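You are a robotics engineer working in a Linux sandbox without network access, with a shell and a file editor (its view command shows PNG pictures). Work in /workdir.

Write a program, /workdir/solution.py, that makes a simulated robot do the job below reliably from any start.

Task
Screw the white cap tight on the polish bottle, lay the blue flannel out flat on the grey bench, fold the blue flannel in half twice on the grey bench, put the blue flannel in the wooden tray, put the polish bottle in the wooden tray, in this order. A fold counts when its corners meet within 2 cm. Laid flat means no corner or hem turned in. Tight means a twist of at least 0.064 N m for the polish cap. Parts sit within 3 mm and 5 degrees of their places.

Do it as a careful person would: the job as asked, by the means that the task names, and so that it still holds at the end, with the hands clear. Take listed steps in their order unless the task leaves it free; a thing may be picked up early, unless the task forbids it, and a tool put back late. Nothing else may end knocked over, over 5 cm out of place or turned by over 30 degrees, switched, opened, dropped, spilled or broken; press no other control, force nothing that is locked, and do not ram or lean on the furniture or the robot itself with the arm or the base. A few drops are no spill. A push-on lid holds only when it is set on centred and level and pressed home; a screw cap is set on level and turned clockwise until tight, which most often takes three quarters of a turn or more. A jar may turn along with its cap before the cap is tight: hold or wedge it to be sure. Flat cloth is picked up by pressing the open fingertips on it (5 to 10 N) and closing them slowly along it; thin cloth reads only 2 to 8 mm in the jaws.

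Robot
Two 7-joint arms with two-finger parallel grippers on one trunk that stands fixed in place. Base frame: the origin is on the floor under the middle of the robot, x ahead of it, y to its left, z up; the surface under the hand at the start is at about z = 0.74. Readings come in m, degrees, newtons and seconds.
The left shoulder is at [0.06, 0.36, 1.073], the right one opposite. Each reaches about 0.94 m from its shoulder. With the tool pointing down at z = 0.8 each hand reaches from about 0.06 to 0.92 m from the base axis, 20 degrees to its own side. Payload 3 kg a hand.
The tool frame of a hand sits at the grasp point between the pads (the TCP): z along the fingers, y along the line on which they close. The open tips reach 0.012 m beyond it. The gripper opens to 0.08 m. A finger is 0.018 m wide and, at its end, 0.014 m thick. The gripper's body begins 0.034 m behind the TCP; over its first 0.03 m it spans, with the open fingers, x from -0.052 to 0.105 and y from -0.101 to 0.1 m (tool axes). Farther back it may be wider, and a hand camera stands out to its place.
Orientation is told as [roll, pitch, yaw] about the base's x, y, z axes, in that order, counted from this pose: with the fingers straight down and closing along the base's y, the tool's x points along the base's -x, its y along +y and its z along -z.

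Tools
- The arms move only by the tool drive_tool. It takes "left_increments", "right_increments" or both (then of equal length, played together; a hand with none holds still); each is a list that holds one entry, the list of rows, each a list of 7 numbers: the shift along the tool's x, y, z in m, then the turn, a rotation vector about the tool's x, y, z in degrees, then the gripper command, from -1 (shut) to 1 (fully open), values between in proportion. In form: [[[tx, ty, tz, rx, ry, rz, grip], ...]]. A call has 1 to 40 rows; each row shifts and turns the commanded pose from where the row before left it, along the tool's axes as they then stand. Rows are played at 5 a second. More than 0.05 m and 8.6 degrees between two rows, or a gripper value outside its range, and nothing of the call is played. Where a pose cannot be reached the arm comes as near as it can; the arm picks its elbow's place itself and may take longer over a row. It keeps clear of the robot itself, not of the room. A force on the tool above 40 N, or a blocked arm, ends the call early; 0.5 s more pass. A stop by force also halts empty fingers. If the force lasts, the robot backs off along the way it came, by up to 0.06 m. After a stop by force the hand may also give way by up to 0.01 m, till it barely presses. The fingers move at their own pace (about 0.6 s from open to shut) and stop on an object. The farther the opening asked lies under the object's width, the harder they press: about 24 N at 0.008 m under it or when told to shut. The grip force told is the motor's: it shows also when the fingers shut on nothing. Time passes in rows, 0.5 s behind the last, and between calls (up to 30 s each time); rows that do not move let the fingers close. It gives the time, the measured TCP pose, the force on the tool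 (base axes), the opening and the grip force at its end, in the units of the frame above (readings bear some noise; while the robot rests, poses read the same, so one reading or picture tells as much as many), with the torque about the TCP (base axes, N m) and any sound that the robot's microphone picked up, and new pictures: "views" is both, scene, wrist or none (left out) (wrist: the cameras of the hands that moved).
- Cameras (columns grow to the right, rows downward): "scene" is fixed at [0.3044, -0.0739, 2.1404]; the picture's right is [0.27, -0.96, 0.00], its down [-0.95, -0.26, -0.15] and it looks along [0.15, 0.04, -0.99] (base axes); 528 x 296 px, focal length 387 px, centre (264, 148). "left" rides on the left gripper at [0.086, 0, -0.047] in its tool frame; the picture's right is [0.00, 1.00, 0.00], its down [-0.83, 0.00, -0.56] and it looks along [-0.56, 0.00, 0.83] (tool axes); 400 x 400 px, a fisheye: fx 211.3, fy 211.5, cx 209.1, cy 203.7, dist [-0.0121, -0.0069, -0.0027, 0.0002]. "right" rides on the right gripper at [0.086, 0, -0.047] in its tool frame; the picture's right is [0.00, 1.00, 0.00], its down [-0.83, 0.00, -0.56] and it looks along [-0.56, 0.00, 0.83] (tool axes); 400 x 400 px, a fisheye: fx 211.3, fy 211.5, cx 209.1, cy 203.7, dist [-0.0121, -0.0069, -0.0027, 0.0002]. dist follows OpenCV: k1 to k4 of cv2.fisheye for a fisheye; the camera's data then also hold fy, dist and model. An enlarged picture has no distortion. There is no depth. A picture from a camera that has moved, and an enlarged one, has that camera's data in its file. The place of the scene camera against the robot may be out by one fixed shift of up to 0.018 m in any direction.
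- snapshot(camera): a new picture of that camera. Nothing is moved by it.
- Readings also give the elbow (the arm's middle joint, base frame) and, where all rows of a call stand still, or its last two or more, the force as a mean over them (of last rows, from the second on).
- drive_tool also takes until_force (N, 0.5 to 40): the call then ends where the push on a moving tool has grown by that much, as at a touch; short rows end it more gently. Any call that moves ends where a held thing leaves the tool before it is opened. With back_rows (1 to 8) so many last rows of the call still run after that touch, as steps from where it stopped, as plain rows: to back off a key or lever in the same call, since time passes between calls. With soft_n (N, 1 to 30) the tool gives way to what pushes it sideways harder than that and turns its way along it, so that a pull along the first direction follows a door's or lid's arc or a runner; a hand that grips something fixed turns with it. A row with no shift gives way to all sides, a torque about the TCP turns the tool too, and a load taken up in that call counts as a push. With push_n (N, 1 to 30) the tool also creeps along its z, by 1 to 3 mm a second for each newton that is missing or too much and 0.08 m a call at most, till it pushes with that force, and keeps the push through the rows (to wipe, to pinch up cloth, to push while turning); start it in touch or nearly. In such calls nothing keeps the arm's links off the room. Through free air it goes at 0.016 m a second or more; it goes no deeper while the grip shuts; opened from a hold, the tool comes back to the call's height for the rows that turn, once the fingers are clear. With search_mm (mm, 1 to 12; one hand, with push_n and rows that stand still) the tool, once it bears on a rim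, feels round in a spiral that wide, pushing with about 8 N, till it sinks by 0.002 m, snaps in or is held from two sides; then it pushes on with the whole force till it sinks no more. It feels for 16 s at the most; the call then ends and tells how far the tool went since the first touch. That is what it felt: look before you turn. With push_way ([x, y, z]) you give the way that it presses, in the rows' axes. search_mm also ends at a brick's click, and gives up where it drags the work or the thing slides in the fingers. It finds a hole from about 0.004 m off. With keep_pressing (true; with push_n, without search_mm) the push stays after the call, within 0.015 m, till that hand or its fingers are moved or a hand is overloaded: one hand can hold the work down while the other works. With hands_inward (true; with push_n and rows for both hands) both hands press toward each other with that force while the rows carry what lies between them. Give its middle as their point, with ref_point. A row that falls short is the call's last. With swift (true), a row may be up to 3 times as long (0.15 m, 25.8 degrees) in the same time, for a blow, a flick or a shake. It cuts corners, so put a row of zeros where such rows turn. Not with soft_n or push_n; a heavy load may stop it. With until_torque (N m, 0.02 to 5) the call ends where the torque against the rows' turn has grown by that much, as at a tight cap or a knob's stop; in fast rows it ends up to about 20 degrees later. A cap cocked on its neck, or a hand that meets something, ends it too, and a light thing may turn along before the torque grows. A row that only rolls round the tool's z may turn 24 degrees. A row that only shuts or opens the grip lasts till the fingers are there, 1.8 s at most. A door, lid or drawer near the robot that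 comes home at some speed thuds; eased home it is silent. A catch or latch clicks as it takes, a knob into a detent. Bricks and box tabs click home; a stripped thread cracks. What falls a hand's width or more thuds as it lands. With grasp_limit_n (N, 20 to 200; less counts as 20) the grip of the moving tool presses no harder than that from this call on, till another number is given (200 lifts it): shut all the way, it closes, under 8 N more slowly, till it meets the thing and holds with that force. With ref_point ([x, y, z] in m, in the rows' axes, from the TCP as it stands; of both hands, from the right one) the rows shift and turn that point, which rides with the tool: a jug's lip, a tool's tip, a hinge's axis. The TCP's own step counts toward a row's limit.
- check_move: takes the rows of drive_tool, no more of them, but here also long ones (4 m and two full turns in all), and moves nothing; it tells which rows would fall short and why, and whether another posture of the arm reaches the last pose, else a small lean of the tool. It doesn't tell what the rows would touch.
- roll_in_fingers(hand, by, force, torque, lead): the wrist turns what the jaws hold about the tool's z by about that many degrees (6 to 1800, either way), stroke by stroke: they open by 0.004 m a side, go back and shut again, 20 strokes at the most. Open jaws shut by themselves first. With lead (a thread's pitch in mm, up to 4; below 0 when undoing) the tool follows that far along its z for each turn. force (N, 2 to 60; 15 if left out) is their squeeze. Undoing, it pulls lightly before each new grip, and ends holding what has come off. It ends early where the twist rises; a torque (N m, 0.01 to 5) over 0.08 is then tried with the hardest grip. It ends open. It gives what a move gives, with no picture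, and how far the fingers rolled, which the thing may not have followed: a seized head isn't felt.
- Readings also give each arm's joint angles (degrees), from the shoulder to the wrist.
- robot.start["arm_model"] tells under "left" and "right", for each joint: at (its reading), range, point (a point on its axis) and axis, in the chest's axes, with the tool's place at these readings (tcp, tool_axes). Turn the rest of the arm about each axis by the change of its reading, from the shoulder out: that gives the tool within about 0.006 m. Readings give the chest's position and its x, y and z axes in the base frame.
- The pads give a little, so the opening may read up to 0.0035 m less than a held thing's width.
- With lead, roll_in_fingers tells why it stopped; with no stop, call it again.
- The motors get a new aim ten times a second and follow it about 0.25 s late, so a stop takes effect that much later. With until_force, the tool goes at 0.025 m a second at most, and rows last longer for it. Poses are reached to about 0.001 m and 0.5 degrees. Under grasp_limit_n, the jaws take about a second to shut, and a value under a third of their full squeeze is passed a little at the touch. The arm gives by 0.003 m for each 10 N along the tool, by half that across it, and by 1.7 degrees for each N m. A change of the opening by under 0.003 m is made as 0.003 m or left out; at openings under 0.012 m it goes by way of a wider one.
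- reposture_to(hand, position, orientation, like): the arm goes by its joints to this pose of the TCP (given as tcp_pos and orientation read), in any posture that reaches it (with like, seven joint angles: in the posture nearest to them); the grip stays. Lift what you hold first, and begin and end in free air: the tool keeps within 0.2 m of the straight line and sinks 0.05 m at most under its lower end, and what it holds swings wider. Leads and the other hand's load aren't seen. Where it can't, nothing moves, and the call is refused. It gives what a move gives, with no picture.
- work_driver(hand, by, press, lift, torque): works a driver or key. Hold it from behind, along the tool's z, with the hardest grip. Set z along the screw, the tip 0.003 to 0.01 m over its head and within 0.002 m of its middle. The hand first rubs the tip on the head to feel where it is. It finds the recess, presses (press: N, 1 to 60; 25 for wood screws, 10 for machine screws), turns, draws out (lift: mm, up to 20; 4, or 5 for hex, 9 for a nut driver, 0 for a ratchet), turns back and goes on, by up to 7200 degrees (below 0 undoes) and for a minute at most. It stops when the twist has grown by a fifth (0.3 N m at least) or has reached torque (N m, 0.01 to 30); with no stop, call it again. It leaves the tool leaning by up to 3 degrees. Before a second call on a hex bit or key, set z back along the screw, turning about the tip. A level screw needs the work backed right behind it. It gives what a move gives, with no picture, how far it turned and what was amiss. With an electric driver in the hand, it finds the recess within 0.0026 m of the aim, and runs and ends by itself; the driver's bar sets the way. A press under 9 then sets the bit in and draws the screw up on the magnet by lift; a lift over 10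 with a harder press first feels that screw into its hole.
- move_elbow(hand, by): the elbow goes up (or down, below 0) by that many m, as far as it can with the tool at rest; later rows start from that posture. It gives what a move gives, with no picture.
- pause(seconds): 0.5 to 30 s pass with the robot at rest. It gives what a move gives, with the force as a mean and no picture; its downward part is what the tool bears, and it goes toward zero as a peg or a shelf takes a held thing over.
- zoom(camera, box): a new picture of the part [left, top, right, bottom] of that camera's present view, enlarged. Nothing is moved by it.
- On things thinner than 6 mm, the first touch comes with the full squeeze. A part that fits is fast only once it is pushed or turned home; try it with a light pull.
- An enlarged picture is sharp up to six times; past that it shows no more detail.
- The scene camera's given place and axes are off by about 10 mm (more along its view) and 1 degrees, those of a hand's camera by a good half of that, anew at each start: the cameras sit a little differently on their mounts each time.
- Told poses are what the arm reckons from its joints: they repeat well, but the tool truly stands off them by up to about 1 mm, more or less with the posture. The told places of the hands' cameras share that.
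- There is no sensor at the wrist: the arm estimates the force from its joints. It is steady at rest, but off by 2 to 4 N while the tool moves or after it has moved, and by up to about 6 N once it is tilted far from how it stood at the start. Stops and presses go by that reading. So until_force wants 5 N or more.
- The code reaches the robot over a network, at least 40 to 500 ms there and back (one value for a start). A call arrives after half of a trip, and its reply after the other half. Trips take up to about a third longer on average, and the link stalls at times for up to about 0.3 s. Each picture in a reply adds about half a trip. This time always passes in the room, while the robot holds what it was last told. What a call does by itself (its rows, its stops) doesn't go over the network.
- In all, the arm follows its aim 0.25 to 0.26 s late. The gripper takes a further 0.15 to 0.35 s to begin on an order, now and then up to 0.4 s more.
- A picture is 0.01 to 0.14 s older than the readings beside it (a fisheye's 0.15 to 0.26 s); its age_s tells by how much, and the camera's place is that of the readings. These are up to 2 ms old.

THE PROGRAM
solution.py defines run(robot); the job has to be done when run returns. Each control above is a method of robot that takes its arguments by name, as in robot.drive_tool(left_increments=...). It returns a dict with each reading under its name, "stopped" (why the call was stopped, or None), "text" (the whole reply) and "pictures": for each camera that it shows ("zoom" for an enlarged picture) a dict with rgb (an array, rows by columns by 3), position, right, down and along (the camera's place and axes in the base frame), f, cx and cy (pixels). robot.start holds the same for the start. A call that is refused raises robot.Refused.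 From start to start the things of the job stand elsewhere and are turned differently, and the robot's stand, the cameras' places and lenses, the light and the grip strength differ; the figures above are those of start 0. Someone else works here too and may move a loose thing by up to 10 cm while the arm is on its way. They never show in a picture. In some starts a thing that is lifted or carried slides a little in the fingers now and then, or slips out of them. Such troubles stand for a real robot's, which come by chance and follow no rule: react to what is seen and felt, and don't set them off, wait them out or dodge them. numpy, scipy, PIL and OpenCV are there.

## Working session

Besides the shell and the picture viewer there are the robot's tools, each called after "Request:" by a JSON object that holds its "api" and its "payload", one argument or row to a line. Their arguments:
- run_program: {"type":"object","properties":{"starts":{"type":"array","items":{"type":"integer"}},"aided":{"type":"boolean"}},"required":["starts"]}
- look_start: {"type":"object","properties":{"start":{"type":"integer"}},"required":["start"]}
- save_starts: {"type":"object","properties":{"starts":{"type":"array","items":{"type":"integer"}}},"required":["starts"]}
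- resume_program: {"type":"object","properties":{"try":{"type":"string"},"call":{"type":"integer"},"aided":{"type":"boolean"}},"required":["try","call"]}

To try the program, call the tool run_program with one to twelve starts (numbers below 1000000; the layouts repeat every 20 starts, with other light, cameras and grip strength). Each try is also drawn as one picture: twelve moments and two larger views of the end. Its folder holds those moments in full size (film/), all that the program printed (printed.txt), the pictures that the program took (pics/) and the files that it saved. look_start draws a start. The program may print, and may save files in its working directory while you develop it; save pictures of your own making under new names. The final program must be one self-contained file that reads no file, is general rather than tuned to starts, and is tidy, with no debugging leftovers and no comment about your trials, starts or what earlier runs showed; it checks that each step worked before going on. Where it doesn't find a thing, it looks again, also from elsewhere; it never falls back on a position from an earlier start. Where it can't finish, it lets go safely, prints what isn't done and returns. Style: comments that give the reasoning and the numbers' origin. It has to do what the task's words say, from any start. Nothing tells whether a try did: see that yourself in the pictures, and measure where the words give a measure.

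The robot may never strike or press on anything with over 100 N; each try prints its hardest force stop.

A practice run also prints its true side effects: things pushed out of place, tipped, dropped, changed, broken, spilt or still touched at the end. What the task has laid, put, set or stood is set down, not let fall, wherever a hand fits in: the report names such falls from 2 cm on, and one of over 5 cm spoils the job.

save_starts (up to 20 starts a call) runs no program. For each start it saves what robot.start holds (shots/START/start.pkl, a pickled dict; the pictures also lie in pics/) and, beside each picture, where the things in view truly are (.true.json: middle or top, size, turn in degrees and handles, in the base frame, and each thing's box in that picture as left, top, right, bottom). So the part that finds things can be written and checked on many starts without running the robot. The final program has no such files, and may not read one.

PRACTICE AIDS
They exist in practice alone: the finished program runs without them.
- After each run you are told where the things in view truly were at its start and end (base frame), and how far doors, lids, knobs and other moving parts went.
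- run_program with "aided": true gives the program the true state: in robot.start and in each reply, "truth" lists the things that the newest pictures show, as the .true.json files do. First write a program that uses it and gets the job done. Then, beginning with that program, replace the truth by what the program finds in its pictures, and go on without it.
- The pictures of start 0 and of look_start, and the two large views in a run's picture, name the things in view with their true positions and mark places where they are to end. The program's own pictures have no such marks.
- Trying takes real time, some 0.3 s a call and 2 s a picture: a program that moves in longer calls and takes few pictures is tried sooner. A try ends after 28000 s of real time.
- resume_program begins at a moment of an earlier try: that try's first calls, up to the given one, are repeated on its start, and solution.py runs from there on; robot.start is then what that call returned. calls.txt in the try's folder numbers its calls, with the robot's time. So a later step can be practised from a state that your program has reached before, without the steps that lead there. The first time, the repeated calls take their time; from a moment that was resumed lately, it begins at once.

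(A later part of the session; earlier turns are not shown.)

Request:
{"api": "run_program", "payload": {
  "starts": [3,27,49,70,92,113,134,158,164,197,209,234],
  "aided": true
}}

```text
start 3: the program ran to its end; ended at 157 s after 77 calls; force stops 0; side effects: none; picture: runs/031_start3/film.png
truly, at the start (base frame, m): polish bottle middle [0.44, 0.303, 0.792], turned -131.0 degrees; polish cap middle [0.459, -0.03, 0.748], turned -88.0 degrees; blue flannel middle [0.628, -0.258, 0.763], its own corners [[0.536, -0.249, 0.741], [0.633, -0.282, 0.741], [0.773, -0.258, 0.741], [0.571, -0.129, 0.742]], 29% lying open; grey bench top [0.845, 0.218, 0.74], turned -90.0 degrees; care tray top [0.712, 0.104, 0.745], turned -87.0 degrees; orange patch plug middle [0.513, 0.322, 0.746], turned -160.0 degrees; white power plug middle [0.563, 0.281, 0.745], turned -168.0 degrees; black power plug middle [0.613, 0.288, 0.745], turned -170.0 degrees; white power lead middle [0.563, 0.39, 0.742]; blue patch plug middle [0.463, 0.405, 0.746], turned -162.0 degrees; orange patch lead middle [0.513, 0.425, 0.743]; black power lead middle [0.613, 0.44, 0.742]; white power plug middle [0.563, 0.499, 0.745], turned -167.0 degrees; orange patch plug middle [0.513, 0.528, 0.746], turned -160.0 degrees; black power plug middle [0.563, 0.578, 0.745], turned -170.0 degrees; wooden tray middle [0.712, 0.104, 0.752], turned -87.0 degrees
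truly, at the end (base frame, m): polish bottle middle [0.44, 0.303, 0.792], turned -131.0 degrees; polish cap middle [0.474, 0.0, 0.748], turned -35.0 degrees; blue flannel middle [0.617, -0.168, 0.743], its own corners [[0.43, -0.013, 0.741], [0.441, -0.327, 0.741], [0.796, -0.316, 0.767], [0.672, -0.075, 0.769]], 80% lying open; grey bench top [0.845, 0.218, 0.74], turned -90.0 degrees; care tray top [0.712, 0.104, 0.745], turned -87.0 degrees; wooden tray middle [0.712, 0.104, 0.752], turned -87.0 degrees; blue patch plug middle [0.463, 0.405, 0.746], turned -162.0 degrees; orange patch plug middle [0.513, 0.322, 0.746], turned -160.0 degrees; orange patch lead middle [0.513, 0.425, 0.743]; white power lead middle [0.563, 0.39, 0.742]; orange patch plug middle [0.513, 0.528, 0.746], turned -160.0 degrees; black power lead middle [0.613, 0.44, 0.742]; blue patch lead middle [0.463, 0.585, 0.743]; orange patch plug middle [0.513, 0.642, 0.746], turned -160.0 degrees

start 27: the program ran to its end; ended at 219 s after 91 calls; force stops 0; side effects: care flannel is still touched; picture: runs/031_start27/film.png
truly, at the start (base frame, m): polish bottle middle [0.481, -0.01, 0.792], turned -101.0 degrees; polish cap middle [0.36, 0.113, 0.748], turned 0.0 degrees; blue flannel middle [0.601, -0.403, 0.761], its own corners [[0.482, -0.393, 0.741], [0.585, -0.449, 0.741], [0.736, -0.438, 0.741], [0.574, -0.265, 0.741]], 28% lying open; grey bench top [0.745, 0.118, 0.74], turned -90.0 degrees; care tray top [0.717, 0.012, 0.745], turned -79.0 degrees; black power plug middle [0.513, 0.188, 0.745], turned -170.0 degrees; white power plug middle [0.463, 0.181, 0.745], turned -168.0 degrees; orange patch plug middle [0.413, 0.222, 0.746], turned -160.0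 degrees; white power lead middle [0.463, 0.29, 0.742]; wooden tray middle [0.717, 0.012, 0.752], turned -79.0 degrees; black power lead middle [0.513, 0.34, 0.742]; orange patch lead middle [0.413, 0.325, 0.743]; blue patch plug middle [0.363, 0.305, 0.746], turned -162.0 degrees
truly, at the end (base frame, m): polish bottle middle [0.481, -0.01, 0.792], turned -101.0 degrees; polish cap middle [0.36, 0.113, 0.748], turned 0.0 degrees; blue flannel middle [0.591, -0.266, 0.761], its own corners [[0.587, -0.359, 0.833], [0.696, -0.347, 0.745], [0.691, -0.364, 0.741], [0.587, -0.346, 0.806]], 28% lying open; grey bench top [0.745, 0.118, 0.74], turned -90.0 degrees; care tray top [0.717, 0.012, 0.745], turned -79.0 degrees; wooden tray middle [0.717, 0.012, 0.752], turned -79.0 degrees

start 49: the program ran to its end; ended at 287 s after 126 calls; force stops 0; side effects: none; picture: runs/031_start49/film.png
truly, at the start (base frame, m): polish bottle middle [0.487, 0.132, 0.792], turned -23.0 degrees; polish cap middle [0.476, 0.044, 0.748], turned -137.0 degrees; blue flannel middle [0.569, -0.316, 0.759], its own corners [[0.478, -0.305, 0.741], [0.571, -0.332, 0.741], [0.723, -0.343, 0.741], [0.52, -0.197, 0.744]], 30% lying open; grey bench top [0.795, 0.168, 0.74], turned -90.0 degrees; care tray top [0.721, 0.029, 0.745], turned -92.0 degrees; white power plug middle [0.513, 0.231, 0.745], turned -168.0 degrees; black power plug middle [0.563, 0.238, 0.745], turned -170.0 degrees; orange patch plug middle [0.463, 0.272, 0.746], turned -160.0 degrees; white power lead middle [0.513, 0.34, 0.742]; orange patch lead middle [0.463, 0.375, 0.743]; blue patch plug middle [0.413, 0.355, 0.746], turned -162.0 degrees; black power lead middle [0.563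, 0.39, 0.742]; white power plug middle [0.513, 0.449, 0.745], turned -167.0 degrees; orange patch plug middle [0.463, 0.478, 0.746], turned -160.0 degrees; wooden tray middle [0.721, 0.029, 0.752], turned -92.0 degrees; black power plug middle [0.513, 0.528, 0.745], turned -170.0 degrees
truly, at the end (base frame, m): polish bottle middle [0.487, 0.132, 0.792], turned -23.0 degrees; polish cap middle [0.476, 0.044, 0.748], turned -137.0 degrees; blue flannel middle [0.657, 0.037, 0.755], its own corners [[0.712, -0.055, 0.745], [0.729, -0.039, 0.761], [0.719, -0.062, 0.741], [0.701, -0.059, 0.757]], 24% lying open; grey bench top [0.795, 0.168, 0.74], turned -90.0 degrees; care tray top [0.737, 0.096, 0.745], turned -98.0 degrees; blue patch plug middle [0.413, 0.355, 0.746], turned -162.0 degrees; orange patch plug middle [0.463, 0.272, 0.746], turned -160.0 degrees; orange patch lead middle [0.463, 0.375, 0.743]; white power lead middle [0.513, 0.34, 0.742]; orange patch plug middle [0.463, 0.478, 0.746], turned -160.0 degrees; white power plug middle [0.513, 0.231, 0.745], turned -168.0 degrees; black power lead middle [0.563, 0.39, 0.742]; black power plug middle [0.563, 0.238, 0.745], turned -170.0 degrees; blue patch lead middle [0.413, 0.535, 0.743]; wooden tray middle [0.737, 0.096, 0.752], turned -98.0 degrees; orange patch plug middle [0.463, 0.592, 0.746], turned -160.0 degrees

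start 70: the program ran to its end; ended at 264 s after 107 calls; force stops 0; side effects: none; picture: runs/031_start70/film.png
truly, at the start (base frame, m): polish bottle middle [0.317, 0.033, 0.792], turned -2.0 degrees; polish cap middle [0.322, -0.068, 0.748], turned -65.0 degrees; blue flannel middle [0.526, -0.468, 0.763], its own corners [[0.434, -0.427, 0.75], [0.52, -0.465, 0.741], [0.678, -0.508, 0.741], [0.493, -0.341, 0.741]], 29% lying open; grey bench top [0.695, 0.068, 0.74], turned -90.0 degrees; care tray top [0.544, -0.04, 0.745], turned -93.0 degrees; black power plug middle [0.463, 0.138, 0.745], turned -170.0 degrees; wooden tray middle [0.544, -0.04, 0.752], turned -93.0 degrees; white power plug middle [0.413, 0.131, 0.745], turned -168.0 degrees; black power lead middle [0.463, 0.29, 0.742]; white power lead middle [0.413, 0.24, 0.742]; orange patch plug middle [0.363, 0.172, 0.746], turned -160.0 degrees; wiring chart middle [0.834, 0.435, 0.948], turned -90.0 degrees
truly, at the end (base frame, m): polish bottle middle [0.317, 0.033, 0.792], turned -2.0 degrees; polish cap middle [0.322, -0.068, 0.748], turned -65.0 degrees; blue flannel middle [0.598, -0.045, 0.749], its own corners [[0.668, -0.146, 0.749], [0.666, -0.146, 0.747], [0.673, -0.145, 0.746], [0.633, -0.115, 0.771]], 26% lying open; grey bench top [0.695, 0.068, 0.74], turned -90.0 degrees; care tray top [0.544, -0.04, 0.745], turned -93.0 degrees; orange patch plug middle [0.363, 0.378, 0.746], turned -160.0 degrees; white power plug middle [0.413, 0.349, 0.745], turned -167.0 degrees; orange patch lead middle [0.363, 0.275, 0.743]; blue patch plug middle [0.313, 0.255, 0.746], turned -162.0 degrees; black power lead middle [0.463, 0.29, 0.742]; black power plug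 middle [0.413, 0.428, 0.745], turned -170.0 degrees; white power lead middle [0.413, 0.24, 0.742]; blue patch lead middle [0.313, 0.435, 0.743]; black power plug middle [0.463, 0.442, 0.745], turned -170.0 degrees; orange patch plug middle [0.363, 0.172, 0.746], turned -160.0 degrees; white power plug middle [0.413, 0.131, 0.745], turned -168.0 degrees

start 92: the program ran to its end; ended at 188 s after 97 calls; force stops 0; side effects: none; picture: runs/031_start92/film.png
truly, at the start (base frame, m): polish bottle middle [0.501, 0.05, 0.792], turned -123.0 degrees; polish cap middle [0.529, -0.101, 0.748], turned -112.0 degrees; blue flannel middle [0.675, -0.376, 0.76], its own corners [[0.578, -0.386, 0.741], [0.66, -0.435, 0.752], [0.844, -0.366, 0.741], [0.605, -0.249, 0.741]], 31% lying open; grey bench top [0.845, 0.118, 0.74], turned -90.0 degrees; care tray top [0.751, 0.013, 0.745], turned -85.0 degrees; white power plug middle [0.563, 0.181, 0.745], turned -168.0 degrees; black power plug middle [0.613, 0.188, 0.745], turned -170.0 degrees; orange patch plug middle [0.513, 0.222, 0.746], turned -160.0 degrees; white power lead middle [0.563, 0.29, 0.742]; blue patch plug middle [0.463, 0.305, 0.746], turned -162.0 degrees; orange patch lead middle [0.513, 0.325, 0.743]; wooden tray middle [0.751, 0.013, 0.752], turned -85.0 degrees; black power lead middle [0.613, 0.34, 0.742]; white power plug middle [0.563, 0.399, 0.745], turned -167.0 degrees; orange patch plug middle [0.513, 0.428, 0.746], turned -160.0 degrees
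truly, at the end (base frame, m): polish bottle middle [0.501, 0.05, 0.792], turned -123.0 degrees; polish cap middle [0.543, -0.077, 0.748], turned -59.0 degrees; blue flannel middle [0.618, -0.312, 0.743], its own corners [[0.514, -0.086, 0.741], [0.394, -0.379, 0.74], [0.732, -0.529, 0.751], [0.781, -0.306, 0.743]], 79% lying open; grey bench top [0.845, 0.118, 0.74], turned -90.0 degrees; care tray top [0.751, 0.013, 0.745], turned -85.0 degrees; wooden tray middle [0.751, 0.013, 0.752], turned -85.0 degrees; black power plug middle [0.613, 0.188, 0.745], turned -170.0 degrees; white power plug middle [0.563, 0.181, 0.745], turned -168.0 degrees; orange patch plug middle [0.513, 0.222, 0.746], turned -160.0 degrees

start 113: the program ran to its end; ended at 203 s after 102 calls; force stops 0; side effects: none; picture: runs/031_start113/film.png
truly, at the start (base frame, m): polish bottle middle [0.458, 0.246, 0.792], turned 60.0 degrees; polish cap middle [0.438, -0.029, 0.748], turned 97.0 degrees; blue flannel middle [0.611, -0.255, 0.762], its own corners [[0.509, -0.25, 0.741], [0.598, -0.299, 0.741], [0.744, -0.275, 0.742], [0.568, -0.139, 0.742]], 26% lying open; grey bench top [0.845, 0.218, 0.74], turned -90.0 degrees; care tray top [0.723, 0.083, 0.745], turned -85.0 degrees; white power plug middle [0.563, 0.281, 0.745], turned -168.0 degrees; black power plug middle [0.613, 0.288, 0.745], turned -170.0 degrees; orange patch plug middle [0.513, 0.322, 0.746], turned -160.0 degrees; white power lead middle [0.563, 0.39, 0.742]; orange patch lead middle [0.513, 0.425, 0.743]; black power lead middle [0.613, 0.44, 0.742]; blue patch plug middle [0.463, 0.405, 0.746], turned -162.0 degrees; white power plug middle [0.563, 0.499, 0.745], turned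 -167.0 degrees; orange patch plug middle [0.513, 0.528, 0.746], turned -160.0 degrees; wooden tray middle [0.723, 0.083, 0.752], turned -85.0 degrees
truly, at the end (base frame, m): polish bottle middle [0.458, 0.246, 0.792], turned 60.0 degrees; polish cap middle [0.438, -0.029, 0.748], turned 97.0 degrees; blue flannel middle [0.659, -0.293, 0.744], its own corners [[0.666, -0.496, 0.743], [0.49, -0.404, 0.752], [0.641, -0.05, 0.741], [0.598, -0.185, 0.748]], 61% lying open; grey bench top [0.845, 0.218, 0.74], turned -90.0 degrees; care tray top [0.723, 0.083, 0.745], turned -85.0 degrees; wooden tray middle [0.723, 0.083, 0.752], turned -85.0 degrees; tailpiece middle [0.775, -0.665, 0.747], turned -94.0 degrees; saddle bridge middle [0.775, -0.73, 0.746], turned -85.0 degrees

start 134: the program ran to its end; ended at 149 s after 60 calls; force stops 0; side effects: care flannel is still touched; picture: runs/031_start134/film.png
truly, at the start (base frame, m): polish bottle middle [0.339, -0.012, 0.792], turned -171.0 degrees; polish cap middle [0.35, 0.171, 0.748], turned 135.0 degrees; blue flannel middle [0.538, -0.293, 0.763], its own corners [[0.432, -0.298, 0.742], [0.521, -0.297, 0.741], [0.703, -0.276, 0.741], [0.468, -0.177, 0.741]], 30% lying open; grey bench top [0.695, 0.168, 0.74], turned -90.0 degrees; care tray top [0.559, 0.051, 0.745], turned -82.0 degrees; black power plug middle [0.463, 0.238, 0.745], turned -170.0 degrees; wiring chart middle [0.834, 0.535, 0.948], turned -90.0 degrees; wooden tray middle [0.559, 0.051, 0.752], turned -82.0 degrees; white power plug middle [0.413, 0.231, 0.745], turned -168.0 degrees; black power lead middle [0.463, 0.39, 0.742]; white power lead middle [0.413, 0.34, 0.742]; pedalboard middle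 [0.606, 0.535, 0.78], turned -90.0 degrees; orange patch plug middle [0.363, 0.272, 0.746], turned -160.0 degrees
truly, at the end (base frame, m): polish bottle middle [0.339, -0.012, 0.792], turned -171.0 degrees; polish cap middle [0.35, 0.171, 0.748], turned 135.0 degrees; blue flannel middle [0.504, -0.225, 0.747], its own corners [[0.382, -0.303, 0.775], [0.637, -0.328, 0.744], [0.654, -0.33, 0.741], [0.383, -0.29, 0.763]], 47% lying open; grey bench top [0.695, 0.168, 0.74], turned -90.0 degrees; care tray top [0.559, 0.051, 0.745], turned -82.0 degrees; wooden tray middle [0.559, 0.051, 0.752], turned -82.0 degrees

start 158: the program ran to its end; ended at 154 s after 75 calls; force stops 0; side effects: none; picture: runs/031_start158/film.png
truly, at the start (base frame, m): polish bottle middle [0.486, 0.027, 0.792], turned 108.0 degrees; polish cap middle [0.472, 0.155, 0.748], turned -35.0 degrees; blue flannel middle [0.658, -0.278, 0.761], its own corners [[0.556, -0.257, 0.741], [0.629, -0.322, 0.745], [0.807, -0.307, 0.741], [0.613, -0.148, 0.741]], 30% lying open; grey bench top [0.795, 0.168, 0.74], turned -90.0 degrees; care tray top [0.728, 0.034, 0.745], turned -91.0 degrees; black power plug middle [0.563, 0.238, 0.745], turned -170.0 degrees; white power plug middle [0.513, 0.231, 0.745], turned -168.0 degrees; orange patch plug middle [0.463, 0.272, 0.746], turned -160.0 degrees; white power lead middle [0.513, 0.34, 0.742]; black power lead middle [0.563, 0.39, 0.742]; orange patch lead middle [0.463, 0.375, 0.743]; blue patch plug middle [0.413, 0.355, 0.746], turned -162.0 degrees; wooden tray middle [0.728, 0.034, 0.752], turned -91.0 degrees; white power plug middle [0.513, 0.449, 0.745], turned -167.0 degrees; orange patch plug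 middle [0.463, 0.478, 0.746], turned -160.0 degrees; black power plug middle [0.513, 0.528, 0.745], turned -170.0 degrees
truly, at the end (base frame, m): polish bottle middle [0.486, 0.027, 0.792], turned 108.0 degrees; polish cap middle [0.472, 0.155, 0.748], turned -35.0 degrees; blue flannel middle [0.573, -0.275, 0.741], its own corners [[0.39, -0.098, 0.741], [0.366, -0.409, 0.741], [0.754, -0.453, 0.744], [0.777, -0.143, 0.746]], 99% lying open; grey bench top [0.795, 0.168, 0.74], turned -90.0 degrees; care tray top [0.728, 0.034, 0.745], turned -91.0 degrees; blue patch plug middle [0.413, 0.355, 0.746], turned -162.0 degrees; orange patch plug middle [0.463, 0.272, 0.746], turned -160.0 degrees; orange patch lead middle [0.463, 0.375, 0.743]; tailpiece middle [0.725, -0.715, 0.747], turned -94.0 degrees; pickup ring middle [0.845, -0.698, 0.744], turned -87.0 degrees; orange patch plug middle [0.463, 0.478, 0.746], turned -160.0 degrees; black power lead middle [0.563, 0.39, 0.742]; blue patch lead middle [0.413, 0.535, 0.743]; saddle bridge middle [0.725, -0.78, 0.746], turned -85.0 degrees; pickup ring middle [0.845, -0.778, 0.744], turned -92.0 degrees; string stock case middle [1.125, -0.325, 0.8], turned -96.0 degrees

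start 164: the program ran to its end; ended at 233 s after 116 calls; force stops 0; side effects: none; picture: runs/031_start164/film.png
truly, at the start (base frame, m): polish bottle middle [0.369, -0.093, 0.792], turned 57.0 degrees; polish cap middle [0.367, -0.018, 0.748], turned -88.0 degrees; blue flannel middle [0.528, -0.339, 0.76], its own corners [[0.443, -0.304, 0.741], [0.52, -0.339, 0.741], [0.641, -0.416, 0.741], [0.529, -0.196, 0.742]], 27% lying open; grey bench top [0.745, 0.118, 0.74], turned -90.0 degrees; care tray top [0.617, -0.018, 0.745], turned -87.0 degrees; white power plug middle [0.463, 0.181, 0.745], turned -168.0 degrees; black power plug middle [0.513, 0.188, 0.745], turned -170.0 degrees; orange patch plug middle [0.413, 0.222, 0.746], turned -160.0 degrees; wooden tray middle [0.617, -0.018, 0.752], turned -87.0 degrees; white power lead middle [0.463, 0.29, 0.742]; blue patch plug middle [0.363, 0.305, 0.746], turned -162.0 degrees; orange patch lead middle [0.413, 0.325, 0.743]; black power lead middle [0.513, 0.34, 0.742]
truly, at the end (base frame, m): polish bottle middle [0.369, -0.093, 0.792], turned 57.0 degrees; polish cap middle [0.367, -0.018, 0.748], turned -88.0 degrees; blue flannel middle [0.516, -0.33, 0.741], its own corners [[0.704, -0.498, 0.747], [0.716, -0.19, 0.743], [0.328, -0.163, 0.745], [0.31, -0.472, 0.741]], 99% lying open; grey bench top [0.745, 0.118, 0.74], turned -90.0 degrees; care tray top [0.617, -0.018, 0.745], turned -87.0 degrees; blue patch plug middle [0.363, 0.305, 0.746], turned -162.0 degrees; orange patch lead middle [0.413, 0.325, 0.743]; orange patch plug middle [0.413, 0.428, 0.746], turned -160.0 degrees; white power lead middle [0.463, 0.29, 0.742]; orange patch plug middle [0.413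, 0.222, 0.746], turned -160.0 degrees; black power lead middle [0.513, 0.34, 0.742]; blue patch lead middle [0.363, 0.485, 0.743]; black power plug middle [0.513, 0.188, 0.745], turned -170.0 degrees; orange patch plug middle [0.413, 0.542, 0.746], turned -160.0 degrees; pedalboard middle [0.656, 0.485, 0.78], turned -90.0 degrees; black power lead middle [0.463, 0.63, 0.742]

start 197: the program ran to its end; ended at 191 s after 86 calls; force stops 0; side effects: care flannel is still touched; picture: runs/031_start197/film.png
truly, at the start (base frame, m): polish bottle middle [0.34, 0.04, 0.792], turned -111.0 degrees; polish cap middle [0.374, -0.279, 0.748], turned -169.0 degrees; blue flannel middle [0.497, -0.388, 0.76], its own corners [[0.417, -0.354, 0.741], [0.493, -0.399, 0.741], [0.645, -0.44, 0.741], [0.486, -0.247, 0.744]], 30% lying open; grey bench top [0.695, 0.068, 0.74], turned -90.0 degrees; care tray top [0.634, -0.026, 0.745], turned -91.0 degrees; black power plug middle [0.463, 0.138, 0.745], turned -170.0 degrees; white power plug middle [0.413, 0.131, 0.745], turned -168.0 degrees; orange patch plug middle [0.363, 0.172, 0.746], turned -160.0 degrees; wooden tray middle [0.634, -0.026, 0.752], turned -91.0 degrees; white power lead middle [0.413, 0.24, 0.742]; black power lead middle [0.463, 0.29, 0.742]; orange patch lead middle [0.363, 0.275, 0.743]; blue patch plug middle [0.313, 0.255, 0.746], turned -162.0 degrees; white power plug middle [0.413, 0.349, 0.745], turned -167.0 degrees; orange patch plug middle [0.363, 0.378, 0.746], turned -160.0 degrees
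truly, at the end (base frame, m): polish bottle middle [0.34, 0.04, 0.792], turned -111.0 degrees; blue flannel middle [0.521, -0.278, 0.746], its own corners [[0.394, -0.371, 0.768], [0.68, -0.359, 0.744], [0.672, -0.378, 0.742], [0.398, -0.356, 0.758]], 48% lying open; grey bench top [0.695, 0.068, 0.74], turned -90.0 degrees; care tray top [0.634, -0.026, 0.745], turned -91.0 degrees; wooden tray middle [0.634, -0.026, 0.752], turned -91.0 degrees; orange patch plug middle [0.363, 0.172, 0.746], turned -160.0 degrees

start 209: the program ran to its end; ended at 270 s after 111 calls; force stops 0; side effects: care flannel is still touched; picture: runs/031_start209/film.png
truly, at the start (base frame, m): polish bottle middle [0.488, 0.132, 0.792], turned -23.0 degrees; polish cap middle [0.476, 0.044, 0.748], turned -137.0 degrees; blue flannel middle [0.569, -0.317, 0.759], its own corners [[0.478, -0.306, 0.741], [0.571, -0.332, 0.741], [0.722, -0.343, 0.741], [0.52, -0.198, 0.744]], 30% lying open; grey bench top [0.795, 0.168, 0.74], turned -90.0 degrees; care tray top [0.721, 0.029, 0.745], turned -92.0 degrees; black power plug middle [0.563, 0.238, 0.745], turned -170.0 degrees; white power plug middle [0.513, 0.231, 0.745], turned -168.0 degrees; white power lead middle [0.513, 0.34, 0.742]; black power lead middle [0.563, 0.39, 0.742]; orange patch plug middle [0.463, 0.272, 0.746], turned -160.0 degrees; orange patch lead middle [0.463, 0.375, 0.743]; white power plug middle [0.513, 0.449, 0.745], turned -167.0 degrees; blue patch plug middle [0.413, 0.355, 0.746], turned -162.0 degrees; orange patch plug middle [0.463, 0.478, 0.746], turned -160.0 degrees; pedalboard middle [0.706, 0.535, 0.78], turned -90.0 degrees; black power plug middle [0.513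, 0.528, 0.745], turned -170.0 degrees
truly, at the end (base frame, m): polish bottle middle [0.488, 0.132, 0.792], turned -23.0 degrees; polish cap middle [0.476, 0.044, 0.748], turned -137.0 degrees; blue flannel middle [0.615, -0.226, 0.765], its own corners [[0.601, -0.323, 0.843], [0.725, -0.309, 0.746], [0.721, -0.323, 0.742], [0.601, -0.298, 0.819]], 30% lying open; grey bench top [0.795, 0.168, 0.74], turned -90.0 degrees; care tray top [0.721, 0.029, 0.745], turned -92.0 degrees; wooden tray middle [0.721, 0.029, 0.752], turned -92.0 degrees; tailpiece middle [0.725, -0.715, 0.747], turned -94.0 degrees

start 234: the program ran to its end; ended at 150 s after 60 calls; force stops 0; side effects: care flannel is still touched; picture: runs/031_start234/film.png
truly, at the start (base frame, m): polish bottle middle [0.339, -0.012, 0.792], turned -171.0 degrees; polish cap middle [0.35, 0.171, 0.748], turned 135.0 degrees; blue flannel middle [0.538, -0.293, 0.763], its own corners [[0.432, -0.298, 0.742], [0.521, -0.297, 0.741], [0.703, -0.276, 0.741], [0.468, -0.177, 0.741]], 30% lying open; grey bench top [0.695, 0.168, 0.74], turned -90.0 degrees; care tray top [0.559, 0.051, 0.745], turned -82.0 degrees; wooden tray middle [0.559, 0.051, 0.752], turned -82.0 degrees; black power plug middle [0.463, 0.238, 0.745], turned -170.0 degrees; white power plug middle [0.413, 0.231, 0.745], turned -168.0 degrees; white power lead middle [0.413, 0.34, 0.742]; black power lead middle [0.463, 0.39, 0.742]; orange patch plug middle [0.363, 0.272, 0.746], turned -160.0 degrees
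truly, at the end (base frame, m): polish bottle middle [0.339, -0.012, 0.792], turned -171.0 degrees; polish cap middle [0.35, 0.171, 0.748], turned 135.0 degrees; blue flannel middle [0.515, -0.225, 0.746], its own corners [[0.387, -0.315, 0.782], [0.669, -0.31, 0.741], [0.654, -0.338, 0.743], [0.391, -0.3, 0.755]], 48% lying open; grey bench top [0.695, 0.168, 0.74], turned -90.0 degrees; care tray top [0.559, 0.051, 0.745], turned -82.0 degrees; wooden tray middle [0.559, 0.051, 0.752], turned -82.0 degrees; white power plug middle [0.413, 0.231, 0.745], turned -168.0 degrees
```

```bash
cd /workdir; python3 dev/st.py '031*' 'look|flat|fold|scoop|down|open|wiped|half|tray' 'sheet|looks|scoop|transfer' | sed -E 's/(# sheet \[[^]]*\] \[[^]]*\]).*/\1/' | cut -c1-165
```

```text
== 031_start3
 look    0.29 top75 z1,1,1,2 (-35,-120) (62,-153) (202,-129) at (571,-129) MAX 239 w80.0
  # sheet [0.216, 0.17, 0.027] [0.0, 0.074, 0.005, 0.02]
 look    0.99 top10 z1,1,7,2 sides 314 394 303 388 w34.3
  # sheet [0.393, 0.313, 0.009] [0.003, 0.014, 0.004, 0.011]
 look    1.0 top10 z1,1,6,2 sides 313 393 305 389 w0.0
  # sheet [0.393, 0.312, 0.004] [0.001, 0.01, 0.003, 0.01]
 look    1.0 top7 z1,1,7,2 sides 315 392 310 396 w0.0
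  # sheet [0.394, 0.313, 0.005] [0.002, 0.009, 0.002, 0.005]
  FAILED the flannel is not laid flat
== 031_start27
 look    0.28 top66 z1,1,1,1 0-3 (-92,-128) 1-2 (-151,-11) w80.1
  # sheet [0.305, 0.134, 0.038] [0.007, 0.286, 0.014, 0.017]
 look    0.48 top62 z2,1,1,2 0-3 (-22,-212) 1-2 (-169,-167) w34.2
  # sheet [0.245, 0.244, 0.023] [0.033, 0.005, 0.025, 0.012]
 look    0.99 top8 z1,1,7,1 sides 312 388 302 391 w33.9
  # sheet [0.392, 0.311, 0.003] [0.003, 0.008, 0.007, 0.01]
 look    0.99 top8 z1,1,8,2 sides 312 388 305 393 w0.0
  # sheet [0.392, 0.31, 0.002] [0.001, 0.006, 0.005, 0.007]
 flat    0.99 top8 z1,1,8,2 sides 312 388 305 393 w0.0
  # looks [-0.008, -0.013] [-0.0, 0.0016]
 fold1   0.5 top26 z10,5,1,1 0-3 (2,-8) 1-2 (4,17) w30.3
  # sheet [0.313, 0.196, 0.002] [0.003, 0.004, 0.008, 0.011]
 scoop   0.48 top56 z56,5,1,25 0-3 (-1,-7) 1-2 (5,17) w3.3
  # scoop right [-0.0045, 0.0001] 0.03932480037109918
 scoop   0.45 top56 z44,5,1,21 0-3 (0,-19) 1-2 (5,17) w11.1
  # scoop left [-0.0065, 0.0002] 0.03869248406380745
  91 fold_again:939 t219+3.9(19) l[0.575, -0.21, 0.825][0, -8, -91] w11. (row 12: the arm would meet the other arm; short by 0.01 m and 0.0 degrees)
  FAILED a pose was out of reach
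== 031_start49
 look    0.3 top70 z1,1,1,4 0-3 (-42,-108) 1-2 (-152,11) w80.0
  # sheet [0.202, 0.172, 0.029] [0.006, 0.084, 0.011, 0.036]
 look    0.3 top65 z1,1,10,5 0-3 (-50,-120) 1-2 (-155,7) w33.7
  # sheet [0.214, 0.166, 0.029] [0.0, 0.093, 0.009, 0.025]
 look    0.99 top12 z1,1,12,1 sides 313 391 296 388 w34.1
  # sheet [0.389, 0.31, 0.003] [0.003, 0.004, 0.007, 0.012]
 look    1.0 top11 z1,1,11,1 sides 313 391 303 388 w0.0
  # sheet [0.389, 0.311, 0.004] [0.001, 0.004, 0.006, 0.008]
 flat    1.0 top11 z1,1,11,1 sides 313 391 303 388 w0.0
  # looks [-0.006, 0.001] [-0.0023, -0.0005]
 fold1   0.52 top18 z9,2,1,1 0-3 (8,-10) 1-2 (13,26) w30.3
  # sheet [0.318, 0.195, 0.005] [0.001, 0.007, 0.014, 0.002]
 scoop   0.49 top51 z42,2,1,23 0-3 (0,-14) 1-2 (12,25) w3.6
  # scoop right [0.0045, -0.0005] 0.03962098463267135
 scoop   0.45 top55 z28,2,1,19 0-3 (-1,-21) 1-2 (11,26) w3.2
  # scoop left [-0.0005, 0.0] 0.03886882016186402
 down    0.25 top43 z26,2,1,7 (0,-14) (55,13) (44,-12) at (660,-325) MAX 65 w3.4 w3.6
 open    0.26 top29 z3,2,1,23 (19,-16) (42,15) (32,-9) at (680,-329) MAX 49 w59.5 w60.2
 wiped   0.26 top29 z3,3,1,6 (0,-6) (24,23) (13,0) at (698,-341) MAX 37 w59.5 w60.2
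 fold2   0.26 top29 z3,2,1,19 (8,-8) (32,21) (21,-3) at (690,-339) MAX 41 w60.2
  # sheet [0.157, 0.204, 0.003] [0.005, 0.003, 0.014, 0.001]
 scoop   0.24 top57 z6,2,1,20 (8,-9) (33,20) (21,-4) at (685,-340) MAX 42 w3.1
  # transfer left 0.03350503835059953 [0.663, 0.132]
 half    0.23 top67 z6,2,1,20 (8,-9) (34,18) (21,-6) at (683,-188) MAX 42 w3.1
 down    0.22 top48 z5,21,1,17 (11,4) (28,20) (18,-3) at (701,-59) MAX 34 w3.1
 tray    0.24 top40 z5,21,1,17 (11,4) (28,20) (18,-3) at (701,-59) MAX 34 w60.2
== 031_start70
 look    0.29 top77 z10,1,1,1 0-3 (-59,-86) 1-2 (-158,43) w79.9
  # sheet [0.223, 0.158, 0.025] [0.01, 0.077, 0.003, 0.02]
 look    0.45 top62 z1,1,1,1 0-3 (42,-187) 1-2 (-163,-92) w33.6
  # sheet [0.241, 0.233, 0.026] [0.041, 0.01, 0.019, 0.021]
 look    0.99 top10 z6,1,5,2 sides 313 390 304 388 w33.8
  # sheet [0.39, 0.31, 0.005] [0.0, 0.005, 0.005, 0.012]
 look    0.99 top8 z6,1,5,2 sides 313 391 309 388 w0.0
  # sheet [0.39, 0.311, 0.004] [0.001, 0.004, 0.004, 0.007]
 flat    0.99 top8 z6,1,5,2 sides 313 391 309 388 w0.0
  # looks [-0.006, -0.005] [0.0008, 0.0014]
 fold1   0.52 top15 z9,3,1,1 0-3 (-11,-3) 1-2 (-9,-7) w29.8
  # sheet [0.317, 0.198, 0.001] [0.001, 0.001, 0.007, 0.001]
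 scoop   0.49 top53 z53,3,1,15 0-3 (10,-21) 1-2 (-9,-7) w2.9
  # scoop right [-0.0004, 0.0] 0.039290822658297586
 scoop   0.46 top57 z42,3,1,18 0-3 (10,-36) 1-2 (-9,-7) w3.6
  # scoop left [-0.0045, 0.0003] 0.038366725178414496
 down    0.27 top50 z41,3,1,11 (15,-29) (54,-30) (63,-23) at (605,-372) MAX 67 w3.6 w2.6
 open    0.26 top28 z2,1,1,10 (50,-31) (52,-30) (61,-23) at (609,-371) MAX 65 w60.2 w60.2
 wiped   0.26 top28 z2,1,1,25 (39,-24) (41,-22) (50,-15) at (620,-379) MAX 57 w60.2 w60.2
 fold2   0.26 top28 z2,1,1,25 (39,-24) (41,-22) (50,-15) at (620,-379) MAX 57 w60.2
  # sheet [0.161, 0.197, 0.001] [0.0, 0.005, 0.006, 0.001]
 scoop   0.23 top57 z3,2,1,24 (40,-28) (42,-27) (51,-20) at (619,-382) MAX 59 w7.7
  # transfer right 0.04949352439252996 [0.601, 0.058]
 half    0.22 top69 z3,2,1,25 (38,-33) (40,-32) (49,-26) at (623,-238) MAX 60 w7.7
 down    0.22 top54 z9,7,6,31 (36,-30) (34,-30) (40,-29) at (633,-116) MAX 55 w7.7
 tray    0.26 top33 z9,7,6,31 (35,-31) (33,-31) (40,-30) at (633,-115) MAX 55 w35.8
== 031_start92
 look    0.31 top60 z1,12,1,1 0-3 (-27,-137) 1-2 (-184,-69) w80.0
  # sheet [0.217, 0.167, 0.036] [0.022, 0.178, 0.004, 0.016]
 look    0.57 top56 z1,8,1,1 0-3 (96,-235) 1-2 (-113,-289) w34.6
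  # sheet [0.25, 0.295, 0.049] [0.063, 0.004, 0.032, 0.016]
 look    0.87 top12 z-39,-64,7,1 sides 308 352 297 348 w33.9
  # sheet [0.334, 0.313, 0.003] [0.008, 0.001, 0.008, 0.016]
 look    0.72 top21 z-83,-61,7,9 sides 306 351 256 234 w33.9
  # sheet [0.286, 0.302, 0.02] [0.006, 0.006, 0.035, 0.015]
  FAILED the flannel is not laid flat
== 031_start113
 look    0.26 top68 z1,1,2,2 (-59,-111) (30,-160) (176,-136) at (568,-139) MAX 236 w80.1
  # sheet [0.184, 0.185, 0.024] [0.01, 0.056, 0.018, 0.028]
 look    0.21 top62 z1,1,12,1 (-33,-138) (80,-143) (105,-22) at (520,-152) MAX 180 w33.9
  # sheet [0.131, 0.195, 0.027] [0.029, 0.023, 0.016, 0.002]
 look    0.38 top46 z1,1,1,8 0-3 (105,-313) 1-2 (-90,-333) w34.5
  # sheet [0.141, 0.311, 0.024] [0.011, 0.004, 0.082, 0.003]
 look    0.39 top52 z1,1,3,8 0-3 (178,-266) 1-2 (13,-337) w34.5
  # sheet [0.131, 0.352, 0.031] [0.008, 0.012, 0.068, 0.009]
  FAILED the flannel is not laid flat
== 031_start134
 look    0.3 top75 z2,1,1,1 0-3 (-36,-121) 1-2 (-182,-21) w80.1
  # sheet [0.226, 0.157, 0.027] [0.015, 0.074, 0.008, 0.015]
 look    0.99 top8 z2,1,6,1 sides 313 393 308 393 w34.2
  # sheet [0.389, 0.31, 0.003] [0.002, 0.004, 0.003, 0.004]
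 flat    0.99 top8 z2,1,6,1 sides 313 393 308 393 w34.2
  # looks [-0.004, -0.002] [-0.0028, -0.0007]
 fold1   0.51 top23 z7,3,1,1 0-3 (-5,-7) 1-2 (-4,9) w30.5
  # sheet [0.317, 0.195, 0.003] [0.001, 0.005, 0.001, 0.008]
 scoop   0.47 top46 z42,4,1,25 0-3 (-1,-5) 1-2 (-17,2) w2.2
  # scoop right [0.0042, -0.0004] 0.03837812265154699
  60 scoop:903 t149+3.5(16) l[0.374, -0.142, 0.931][2, 0, -94] w45.4 F[- (row 12: the arm would meet the other arm; short by 0.005 m and 1.0 degrees)
  FAILED a pose was out of reach
== 031_start158
 look    0.3 top71 z1,5,1,1 0-3 (-57,-109) 1-2 (-178,-15) w80.2
  # sheet [0.21, 0.161, 0.031] [0.007, 0.082, 0.003, 0.013]
 look    0.37 top59 z1,6,1,2 0-3 (25,-122) 1-2 (-190,-100) w33.8
  # sheet [0.247, 0.195, 0.026] [0.03, 0.02, 0.014, 0.043]
 look    0.98 top10 z1,1,6,1 sides 311 390 295 387 w33.8
  # sheet [0.386, 0.311, 0.002] [0.001, 0.005, 0.009, 0.013]
 look    0.99 top9 z1,1,6,6 sides 311 390 300 388 w0.0
  # sheet [0.387, 0.311, 0.002] [0.002, 0.005, 0.009, 0.005]
  FAILED the flannel is not laid flat
== 031_start164
 look    0.27 top67 z1,1,1,2 (-86,-108) (-9,-143) (112,-220) at (529,-196) MAX 246 w79.9
  # sheet [0.186, 0.168, 0.024] [0.014, 0.074, 0.009, 0.01]
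 look    0.96 top15 z1,1,8,6 sides 314 373 295 387 w34.0
  # sheet [0.384, 0.308, 0.011] [0.001, 0.005, 0.016, 0.008]
 look    1.0 top13 z6,1,6,1 sides 312 391 298 389 w34.4
  # sheet [0.31, 0.39, 0.009] [0.003, 0.006, 0.018, 0.0]
 look    0.99 top11 z7,3,5,1 sides 307 387 307 392 w34.0
  # sheet [0.39, 0.312, 0.002] [0.0, 0.01, 0.004, 0.009]
  FAILED the flannel is not laid flat
== 031_start197
 look    0.3 top78 z1,1,1,4 0-3 (-69,-107) 1-2 (-152,41) w80.0
  # sheet [0.229, 0.168, 0.05] [0.015, 0.031, 0.003, 0.065]
 look    0.36 top57 z1,1,1,2 0-3 (-3,-141) 1-2 (-177,-22) w34.3
  # sheet [0.235, 0.185, 0.033] [0.0, 0.039, 0.014, 0.012]
 look    0.96 top19 z1,1,7,5 sides 312 390 296 381 w34.3
  # sheet [0.385, 0.308, 0.005] [0.0, 0.005, 0.01, 0.005]
 look    0.97 top19 z1,1,5,4 sides 312 389 307 382 w0.0
  # sheet [0.387, 0.309, 0.005] [0.0, 0.004, 0.005, 0.005]
 flat    0.97 top19 z1,1,5,4 sides 312 389 307 382 w0.0
  # looks [0.004, 0.003] [0.0012, 0.0022]
 fold1   0.5 top21 z5,4,2,1 0-3 (3,-9) 1-2 (8,20) w29.5
  # sheet [0.313, 0.192, 0.003] [0.001, 0.006, 0.009, 0.001]
 scoop   0.48 top41 z41,4,2,25 0-3 (-3,-10) 1-2 (8,19) w11.1
  # scoop right [0.0035, -0.0001] 0.03888518552571994
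  86 scoop:903 t191+3.7(16) l[0.379, -0.178, 0.936][2, 0, -85] w45.1 F[0 (row 14: the arm would meet the other arm; short by 0.043 m and 7.0 degrees)
  FAILED a pose was out of reach
== 031_start209
 look    0.3 top70 z1,1,1,4 (-42,-108) (51,-134) (202,-145) at (520,-198) MAX 248 w79.9
  # sheet [0.202, 0.173, 0.029] [0.006, 0.082, 0.011, 0.037]
 look    0.3 top65 z1,1,2,4 0-3 (-49,-119) 1-2 (-148,24) w33.5
  # sheet [0.206, 0.168, 0.031] [0.002, 0.085, 0.011, 0.024]
 look    0.99 top11 z1,1,6,1 sides 312 390 302 385 w34.6
  # sheet [0.39, 0.311, 0.005] [0.004, 0.006, 0.005, 0.014]
 look    1.0 top7 z1,1,7,1 sides 312 391 310 390 w0.0
  # sheet [0.393, 0.31, 0.005] [0.001, 0.008, 0.005, 0.007]
 flat    1.0 top7 z1,1,7,1 sides 312 391 310 390 w0.0
  # looks [0.001, -0.008] [0.0001, -0.0008]
 fold1   0.52 top18 z1,6,3,1 0-3 (6,-17) 1-2 (3,14) w30.2
  # sheet [0.315, 0.197, 0.002] [0.004, 0.011, 0.002, 0.001]
 scoop   0.48 top54 z54,5,2,25 0-3 (0,-20) 1-2 (5,13) w2.9
  # scoop right [-0.005, 0.0002] 0.039104501472831364
 scoop   0.45 top58 z45,6,2,27 0-3 (0,-30) 1-2 (5,14) w4.3
  # scoop left [-0.0045, 0.0001] 0.039127410043410485
  111 fold_again:939 t270+4.0(20) l[0.597, -0.176, 0.835][0, -8, -92] w4 (row 11: the arm would meet the other arm; short by 0.01 m and 0.0 degrees)
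  FAILED a pose was out of reach
== 031_start234
 look    0.3 top75 z2,1,1,1 0-3 (-36,-121) 1-2 (-182,-21) w80.0
  # sheet [0.226, 0.157, 0.028] [0.014, 0.076, 0.008, 0.013]
 look    0.99 top8 z1,1,8,1 sides 313 391 304 393 w34.2
  # sheet [0.391, 0.31, 0.003] [0.002, 0.004, 0.004, 0.006]
 flat    0.99 top8 z1,1,8,1 sides 313 391 304 393 w34.2
  # looks [-0.006, 0.007] [-0.0014, 0.0026]
 fold1   0.52 top17 z9,1,3,2 0-3 (11,-5) 1-2 (15,29) w29.8
  # sheet [0.319, 0.197, 0.003] [0.001, 0.003, 0.015, 0.001]
 scoop   0.49 top55 z55,1,3,24 0-3 (-3,-1) 1-2 (15,28) w3.5
  # scoop right [0.0089, -0.0008] 0.03906518740820162
  60 scoop:903 t150+3.8(14) l[0.373, -0.142, 0.933][2, 0, -91] w44.8 F[0 (row 13: the arm would meet the other arm; short by 0.022 m and 4.0 degrees)
  FAILED a pose was out of reach
```

```bash
cd /workdir; python3 dev/keeps.py 6 250 look '031_start113' '031_start92' '031_start3@1:3' '031_start164@1:' '031_start49@4:' '031_start70@5:'; grep -v "^S\|check" runs/031_start113/log.txt | grep "take\|bring\|apart\|pinch:" | cut -c1-150; grep -A12 "# transfer" runs/031_start49/log.txt | grep -v "^S" | cut -c1-150
```

```text
11 take:690 t23+8.5(9) r[0.722, -0.258, 0.862][0, 0, -131] w34.2 F[0, 2, 1]  
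take right 90 [0.745, -0.27] [-0.774, 0.633] 0.4515576226651626
12 pinch:671 t24+1.0(1) r[0.722, -0.252, 0.82][0, 0, -129] w34.2 F[0, 0, -1]  
16 pinch:674 t30+1.0(4) r[0.709, -0.242, 0.776][0, 0, -129] w0.0 F[-1, 2, -2]  
18 take:690 t34+3.8(5) r[0.723, -0.251, 0.86][0, 0, 141] w33.9 F[-1, 0, -3]  
take right 0 [0.74, -0.26] [-0.776, 0.631] 0.8089604313763589
19 pinch:671 t35+0.8(1) r[0.718, -0.242, 0.82][0, 0, 141] w33.9 F[0, 0, 0]  
23 pinch:674 t41+0.7(4) r[0.704, -0.232, 0.773][0, 0, 141] w2.4 F[-2, 0, -1]  
24 bring_near:733 t43+2.0(9) r[0.573, -0.15, 0.766][0, 0, 141] w2.4 F[0, 0, 4]  
25 unpinch:704 t45+1.6(8) r[0.558, -0.138, 0.757][0, 0, 141] w2.4 F[-1, -2, 6]  
26 unpinch:705 t46+1.2(5) r[0.558, -0.138, 0.758][0, 0, 141] w2.4 F[-1, 0, 3] stopped in row 3 (right hand): the force on the tool changed by as much 
28 unpinch:707 t49+0.9(4) r[0.589, -0.164, 0.796][0, 0, 141] w33.9 F[-1, 0, -2]  
32 take:690 t55+3.3(4) r[0.543, -0.32, 0.861][0, 0, 86] w33.9 F[0, 0, 2]  
take right 0 [0.532, -0.349] [0.512, 0.859] 2.433505708308345
33 pinch:671 t56+1.4(2) r[0.547, -0.324, 0.82][0, 0, 59] w33.9 F[-3, 2, -3]  
37 pinch:674 t63+1.4(6) r[0.555, -0.309, 0.778][0, 0, 60] w3.3 F[-2, 2, -1]  
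41 take:690 t72+7.4(31) l[0.541, -0.135, 0.861][0, 0, 167] w33.6 F[0, 1, 2]  
take left -90 [0.537, -0.112] [-0.225, -0.974] 2.7497347285099045
42 pinch:671 t73+0.9(5) l[0.531, -0.14, 0.82][0, 0, 167] w33.6 F[0, 1, 2]  
46 pinch:674 t79+1.0(5) l[0.527, -0.156, 0.779][0, 0, 167] w2.7 F[-1, 1, 0]  
apart 0.3207 {'left': 0.0027, 'right': 0.0033}
50 unpinch:704 t96+1.8(9) l[0.696, -0.115, 0.757][-1, 6, 135] w2.7 F[1, 2, 4]  
51 unpinch:705 t97+1.3(6) l[0.696, -0.115, 0.757][-1, 6, 135] w2.7 F[0, 0, 2] stopped in row 4 (left hand): the force on the tool changed by as much a
53 unpinch:707 t100+0.8(4) l[0.724, -0.086, 0.794][-1, 6, 135] w33.6 F[0, 1, 1]  
54 unpinch:704 t102+1.8(8) r[0.695, -0.412, 0.76][0, 0, 135] w3.0 F[1, -3, 6]  
55 unpinch:705 t104+1.4(7) r[0.695, -0.411, 0.759][0, 0, 135] w3.0 F[1, 0, 3] stopped in row 4 (right hand): the force on the tool changed by as much 
57 unpinch:707 t107+0.7(3) r[0.722, -0.44, 0.792][0, 0, 135] w34.5 F[-1, 1, -4]  
62 take:690 t125+7.5(8) r[0.746, -0.116, 0.86][0, 0, -68] w34.5 F[-1, 1, -2]  
take right 90 [0.762, -0.11] [-0.966, -0.257] 0.6870235384935561
63 pinch:671 t126+1.5(2) r[0.734, -0.118, 0.82][0, 0, -75] w34.5 F[0, 0, 0]  
67 pinch:674 t133+1.5(10) r[0.718, -0.121, 0.775][0, 0, -75] w3.6 F[0, 0, -2]  
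68 bring_near:733 t135+1.6(9) r[0.623, -0.115, 0.764][0, 0, -75] w3.6 F[-1, 0, -1]  
69 unpinch:704 t136+1.6(6) r[0.604, -0.12, 0.757][0, 0, -75] w3.6 F[0, 2, 0]  
70 unpinch:705 t138+1.2(4) r[0.604, -0.12, 0.757][0, 0, -75] w3.6 F[-2, 2, 0] stopped in row 3 (right hand): the force on the tool changed by as much 
72 unpinch:707 t141+0.9(3) r[0.643, -0.11, 0.794][0, 0, -75] w34.5 F[1, 2, 0]  
77 take:690 t153+7.7(9) r[0.708, -0.441, 0.86][0, 0, 144] w34.5 F[-1, 2, 0]  
take right 0 [0.744, -0.464] [-0.543, 0.84] 1.0520202273414758
78 pinch:671 t154+1.3(2) r[0.728, -0.44, 0.82][0, 0, 123] w34.5 F[-1, 1, 0]  
82 pinch:674 t160+0.7(3) r[0.719, -0.426, 0.775][0, 0, 123] w2.1 F[-2, 0, -1]  
86 take:690 t168+5.8(20) l[0.618, -0.097, 0.859][0, 0, -144] w33.6 F[0, 2, 1]  
take left -90 [0.602, -0.081] [0.48, -0.877] 1.5930626764922515
87 pinch:671 t169+0.9(3) l[0.616, -0.106, 0.82][0, 0, -151] w33.6 F[-1, 1, 1]  
91 pinch:674 t175+0.9(4) l[0.624, -0.121, 0.776][0, 0, -152] w2.4 F[0, 1, 1]  
apart 0.3648 {'left': 0.0024, 'right': 0.0027}
95 unpinch:704 t190+1.8(7) l[0.695, -0.116, 0.759][-1, 6, 135] w2.4 F[2, 1, 7]  
96 unpinch:705 t191+1.3(4) l[0.696, -0.117, 0.758][-1, 6, 135] w2.4 F[1, -1, 4] stopped in row 4 (left hand): the force on the tool changed by as much
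98 unpinch:707 t195+1.5(6) l[0.722, -0.088, 0.796][-1, 6, 135] w33.9 F[0, 0, 1]  
99 unpinch:704 t197+1.8(7) r[0.695, -0.454, 0.758][0, 0, 135] w2.1 F[1, -3, 5]  
100 unpinch:705 t198+1.3(5) r[0.695, -0.455, 0.758][0, 0, 135] w2.1 F[1, -1, 3] stopped in row 4 (right hand): the force on the tool changed by as muc
102 unpinch:707 t203+1.5(3) r[0.723, -0.482, 0.794][0, 0, 135] w33.6 F[1, 0, -1]  
# transfer left 0.03350503835059953 [0.663, 0.132]
121 into_tray:963 t272+3.5(19) l[0.658, -0.022, 0.79][0, 0, -2] w3.1 F[1, -2, 1]  
122 into_tray:965 t276+3.5(20) l[0.662, 0.098, 0.772][0, 0, -2] w3.1 F[-1, 0, 1]  
123 into_tray:967 t279+3.1(9) l[0.662, 0.118, 0.88][0, 0, -2] w35.9 F[0, -2, 2]  
124 park:616 t282+2.6(3) l[0.382, 0.332, 1.001][0, 0, -2] w35.9 F[0, -2, 2]  
125 survey:588 t286+4.9(6) r[0.661, 0.056, 1.115][0, 0, 84] w60.2 F[-1, 0, -2]  
```

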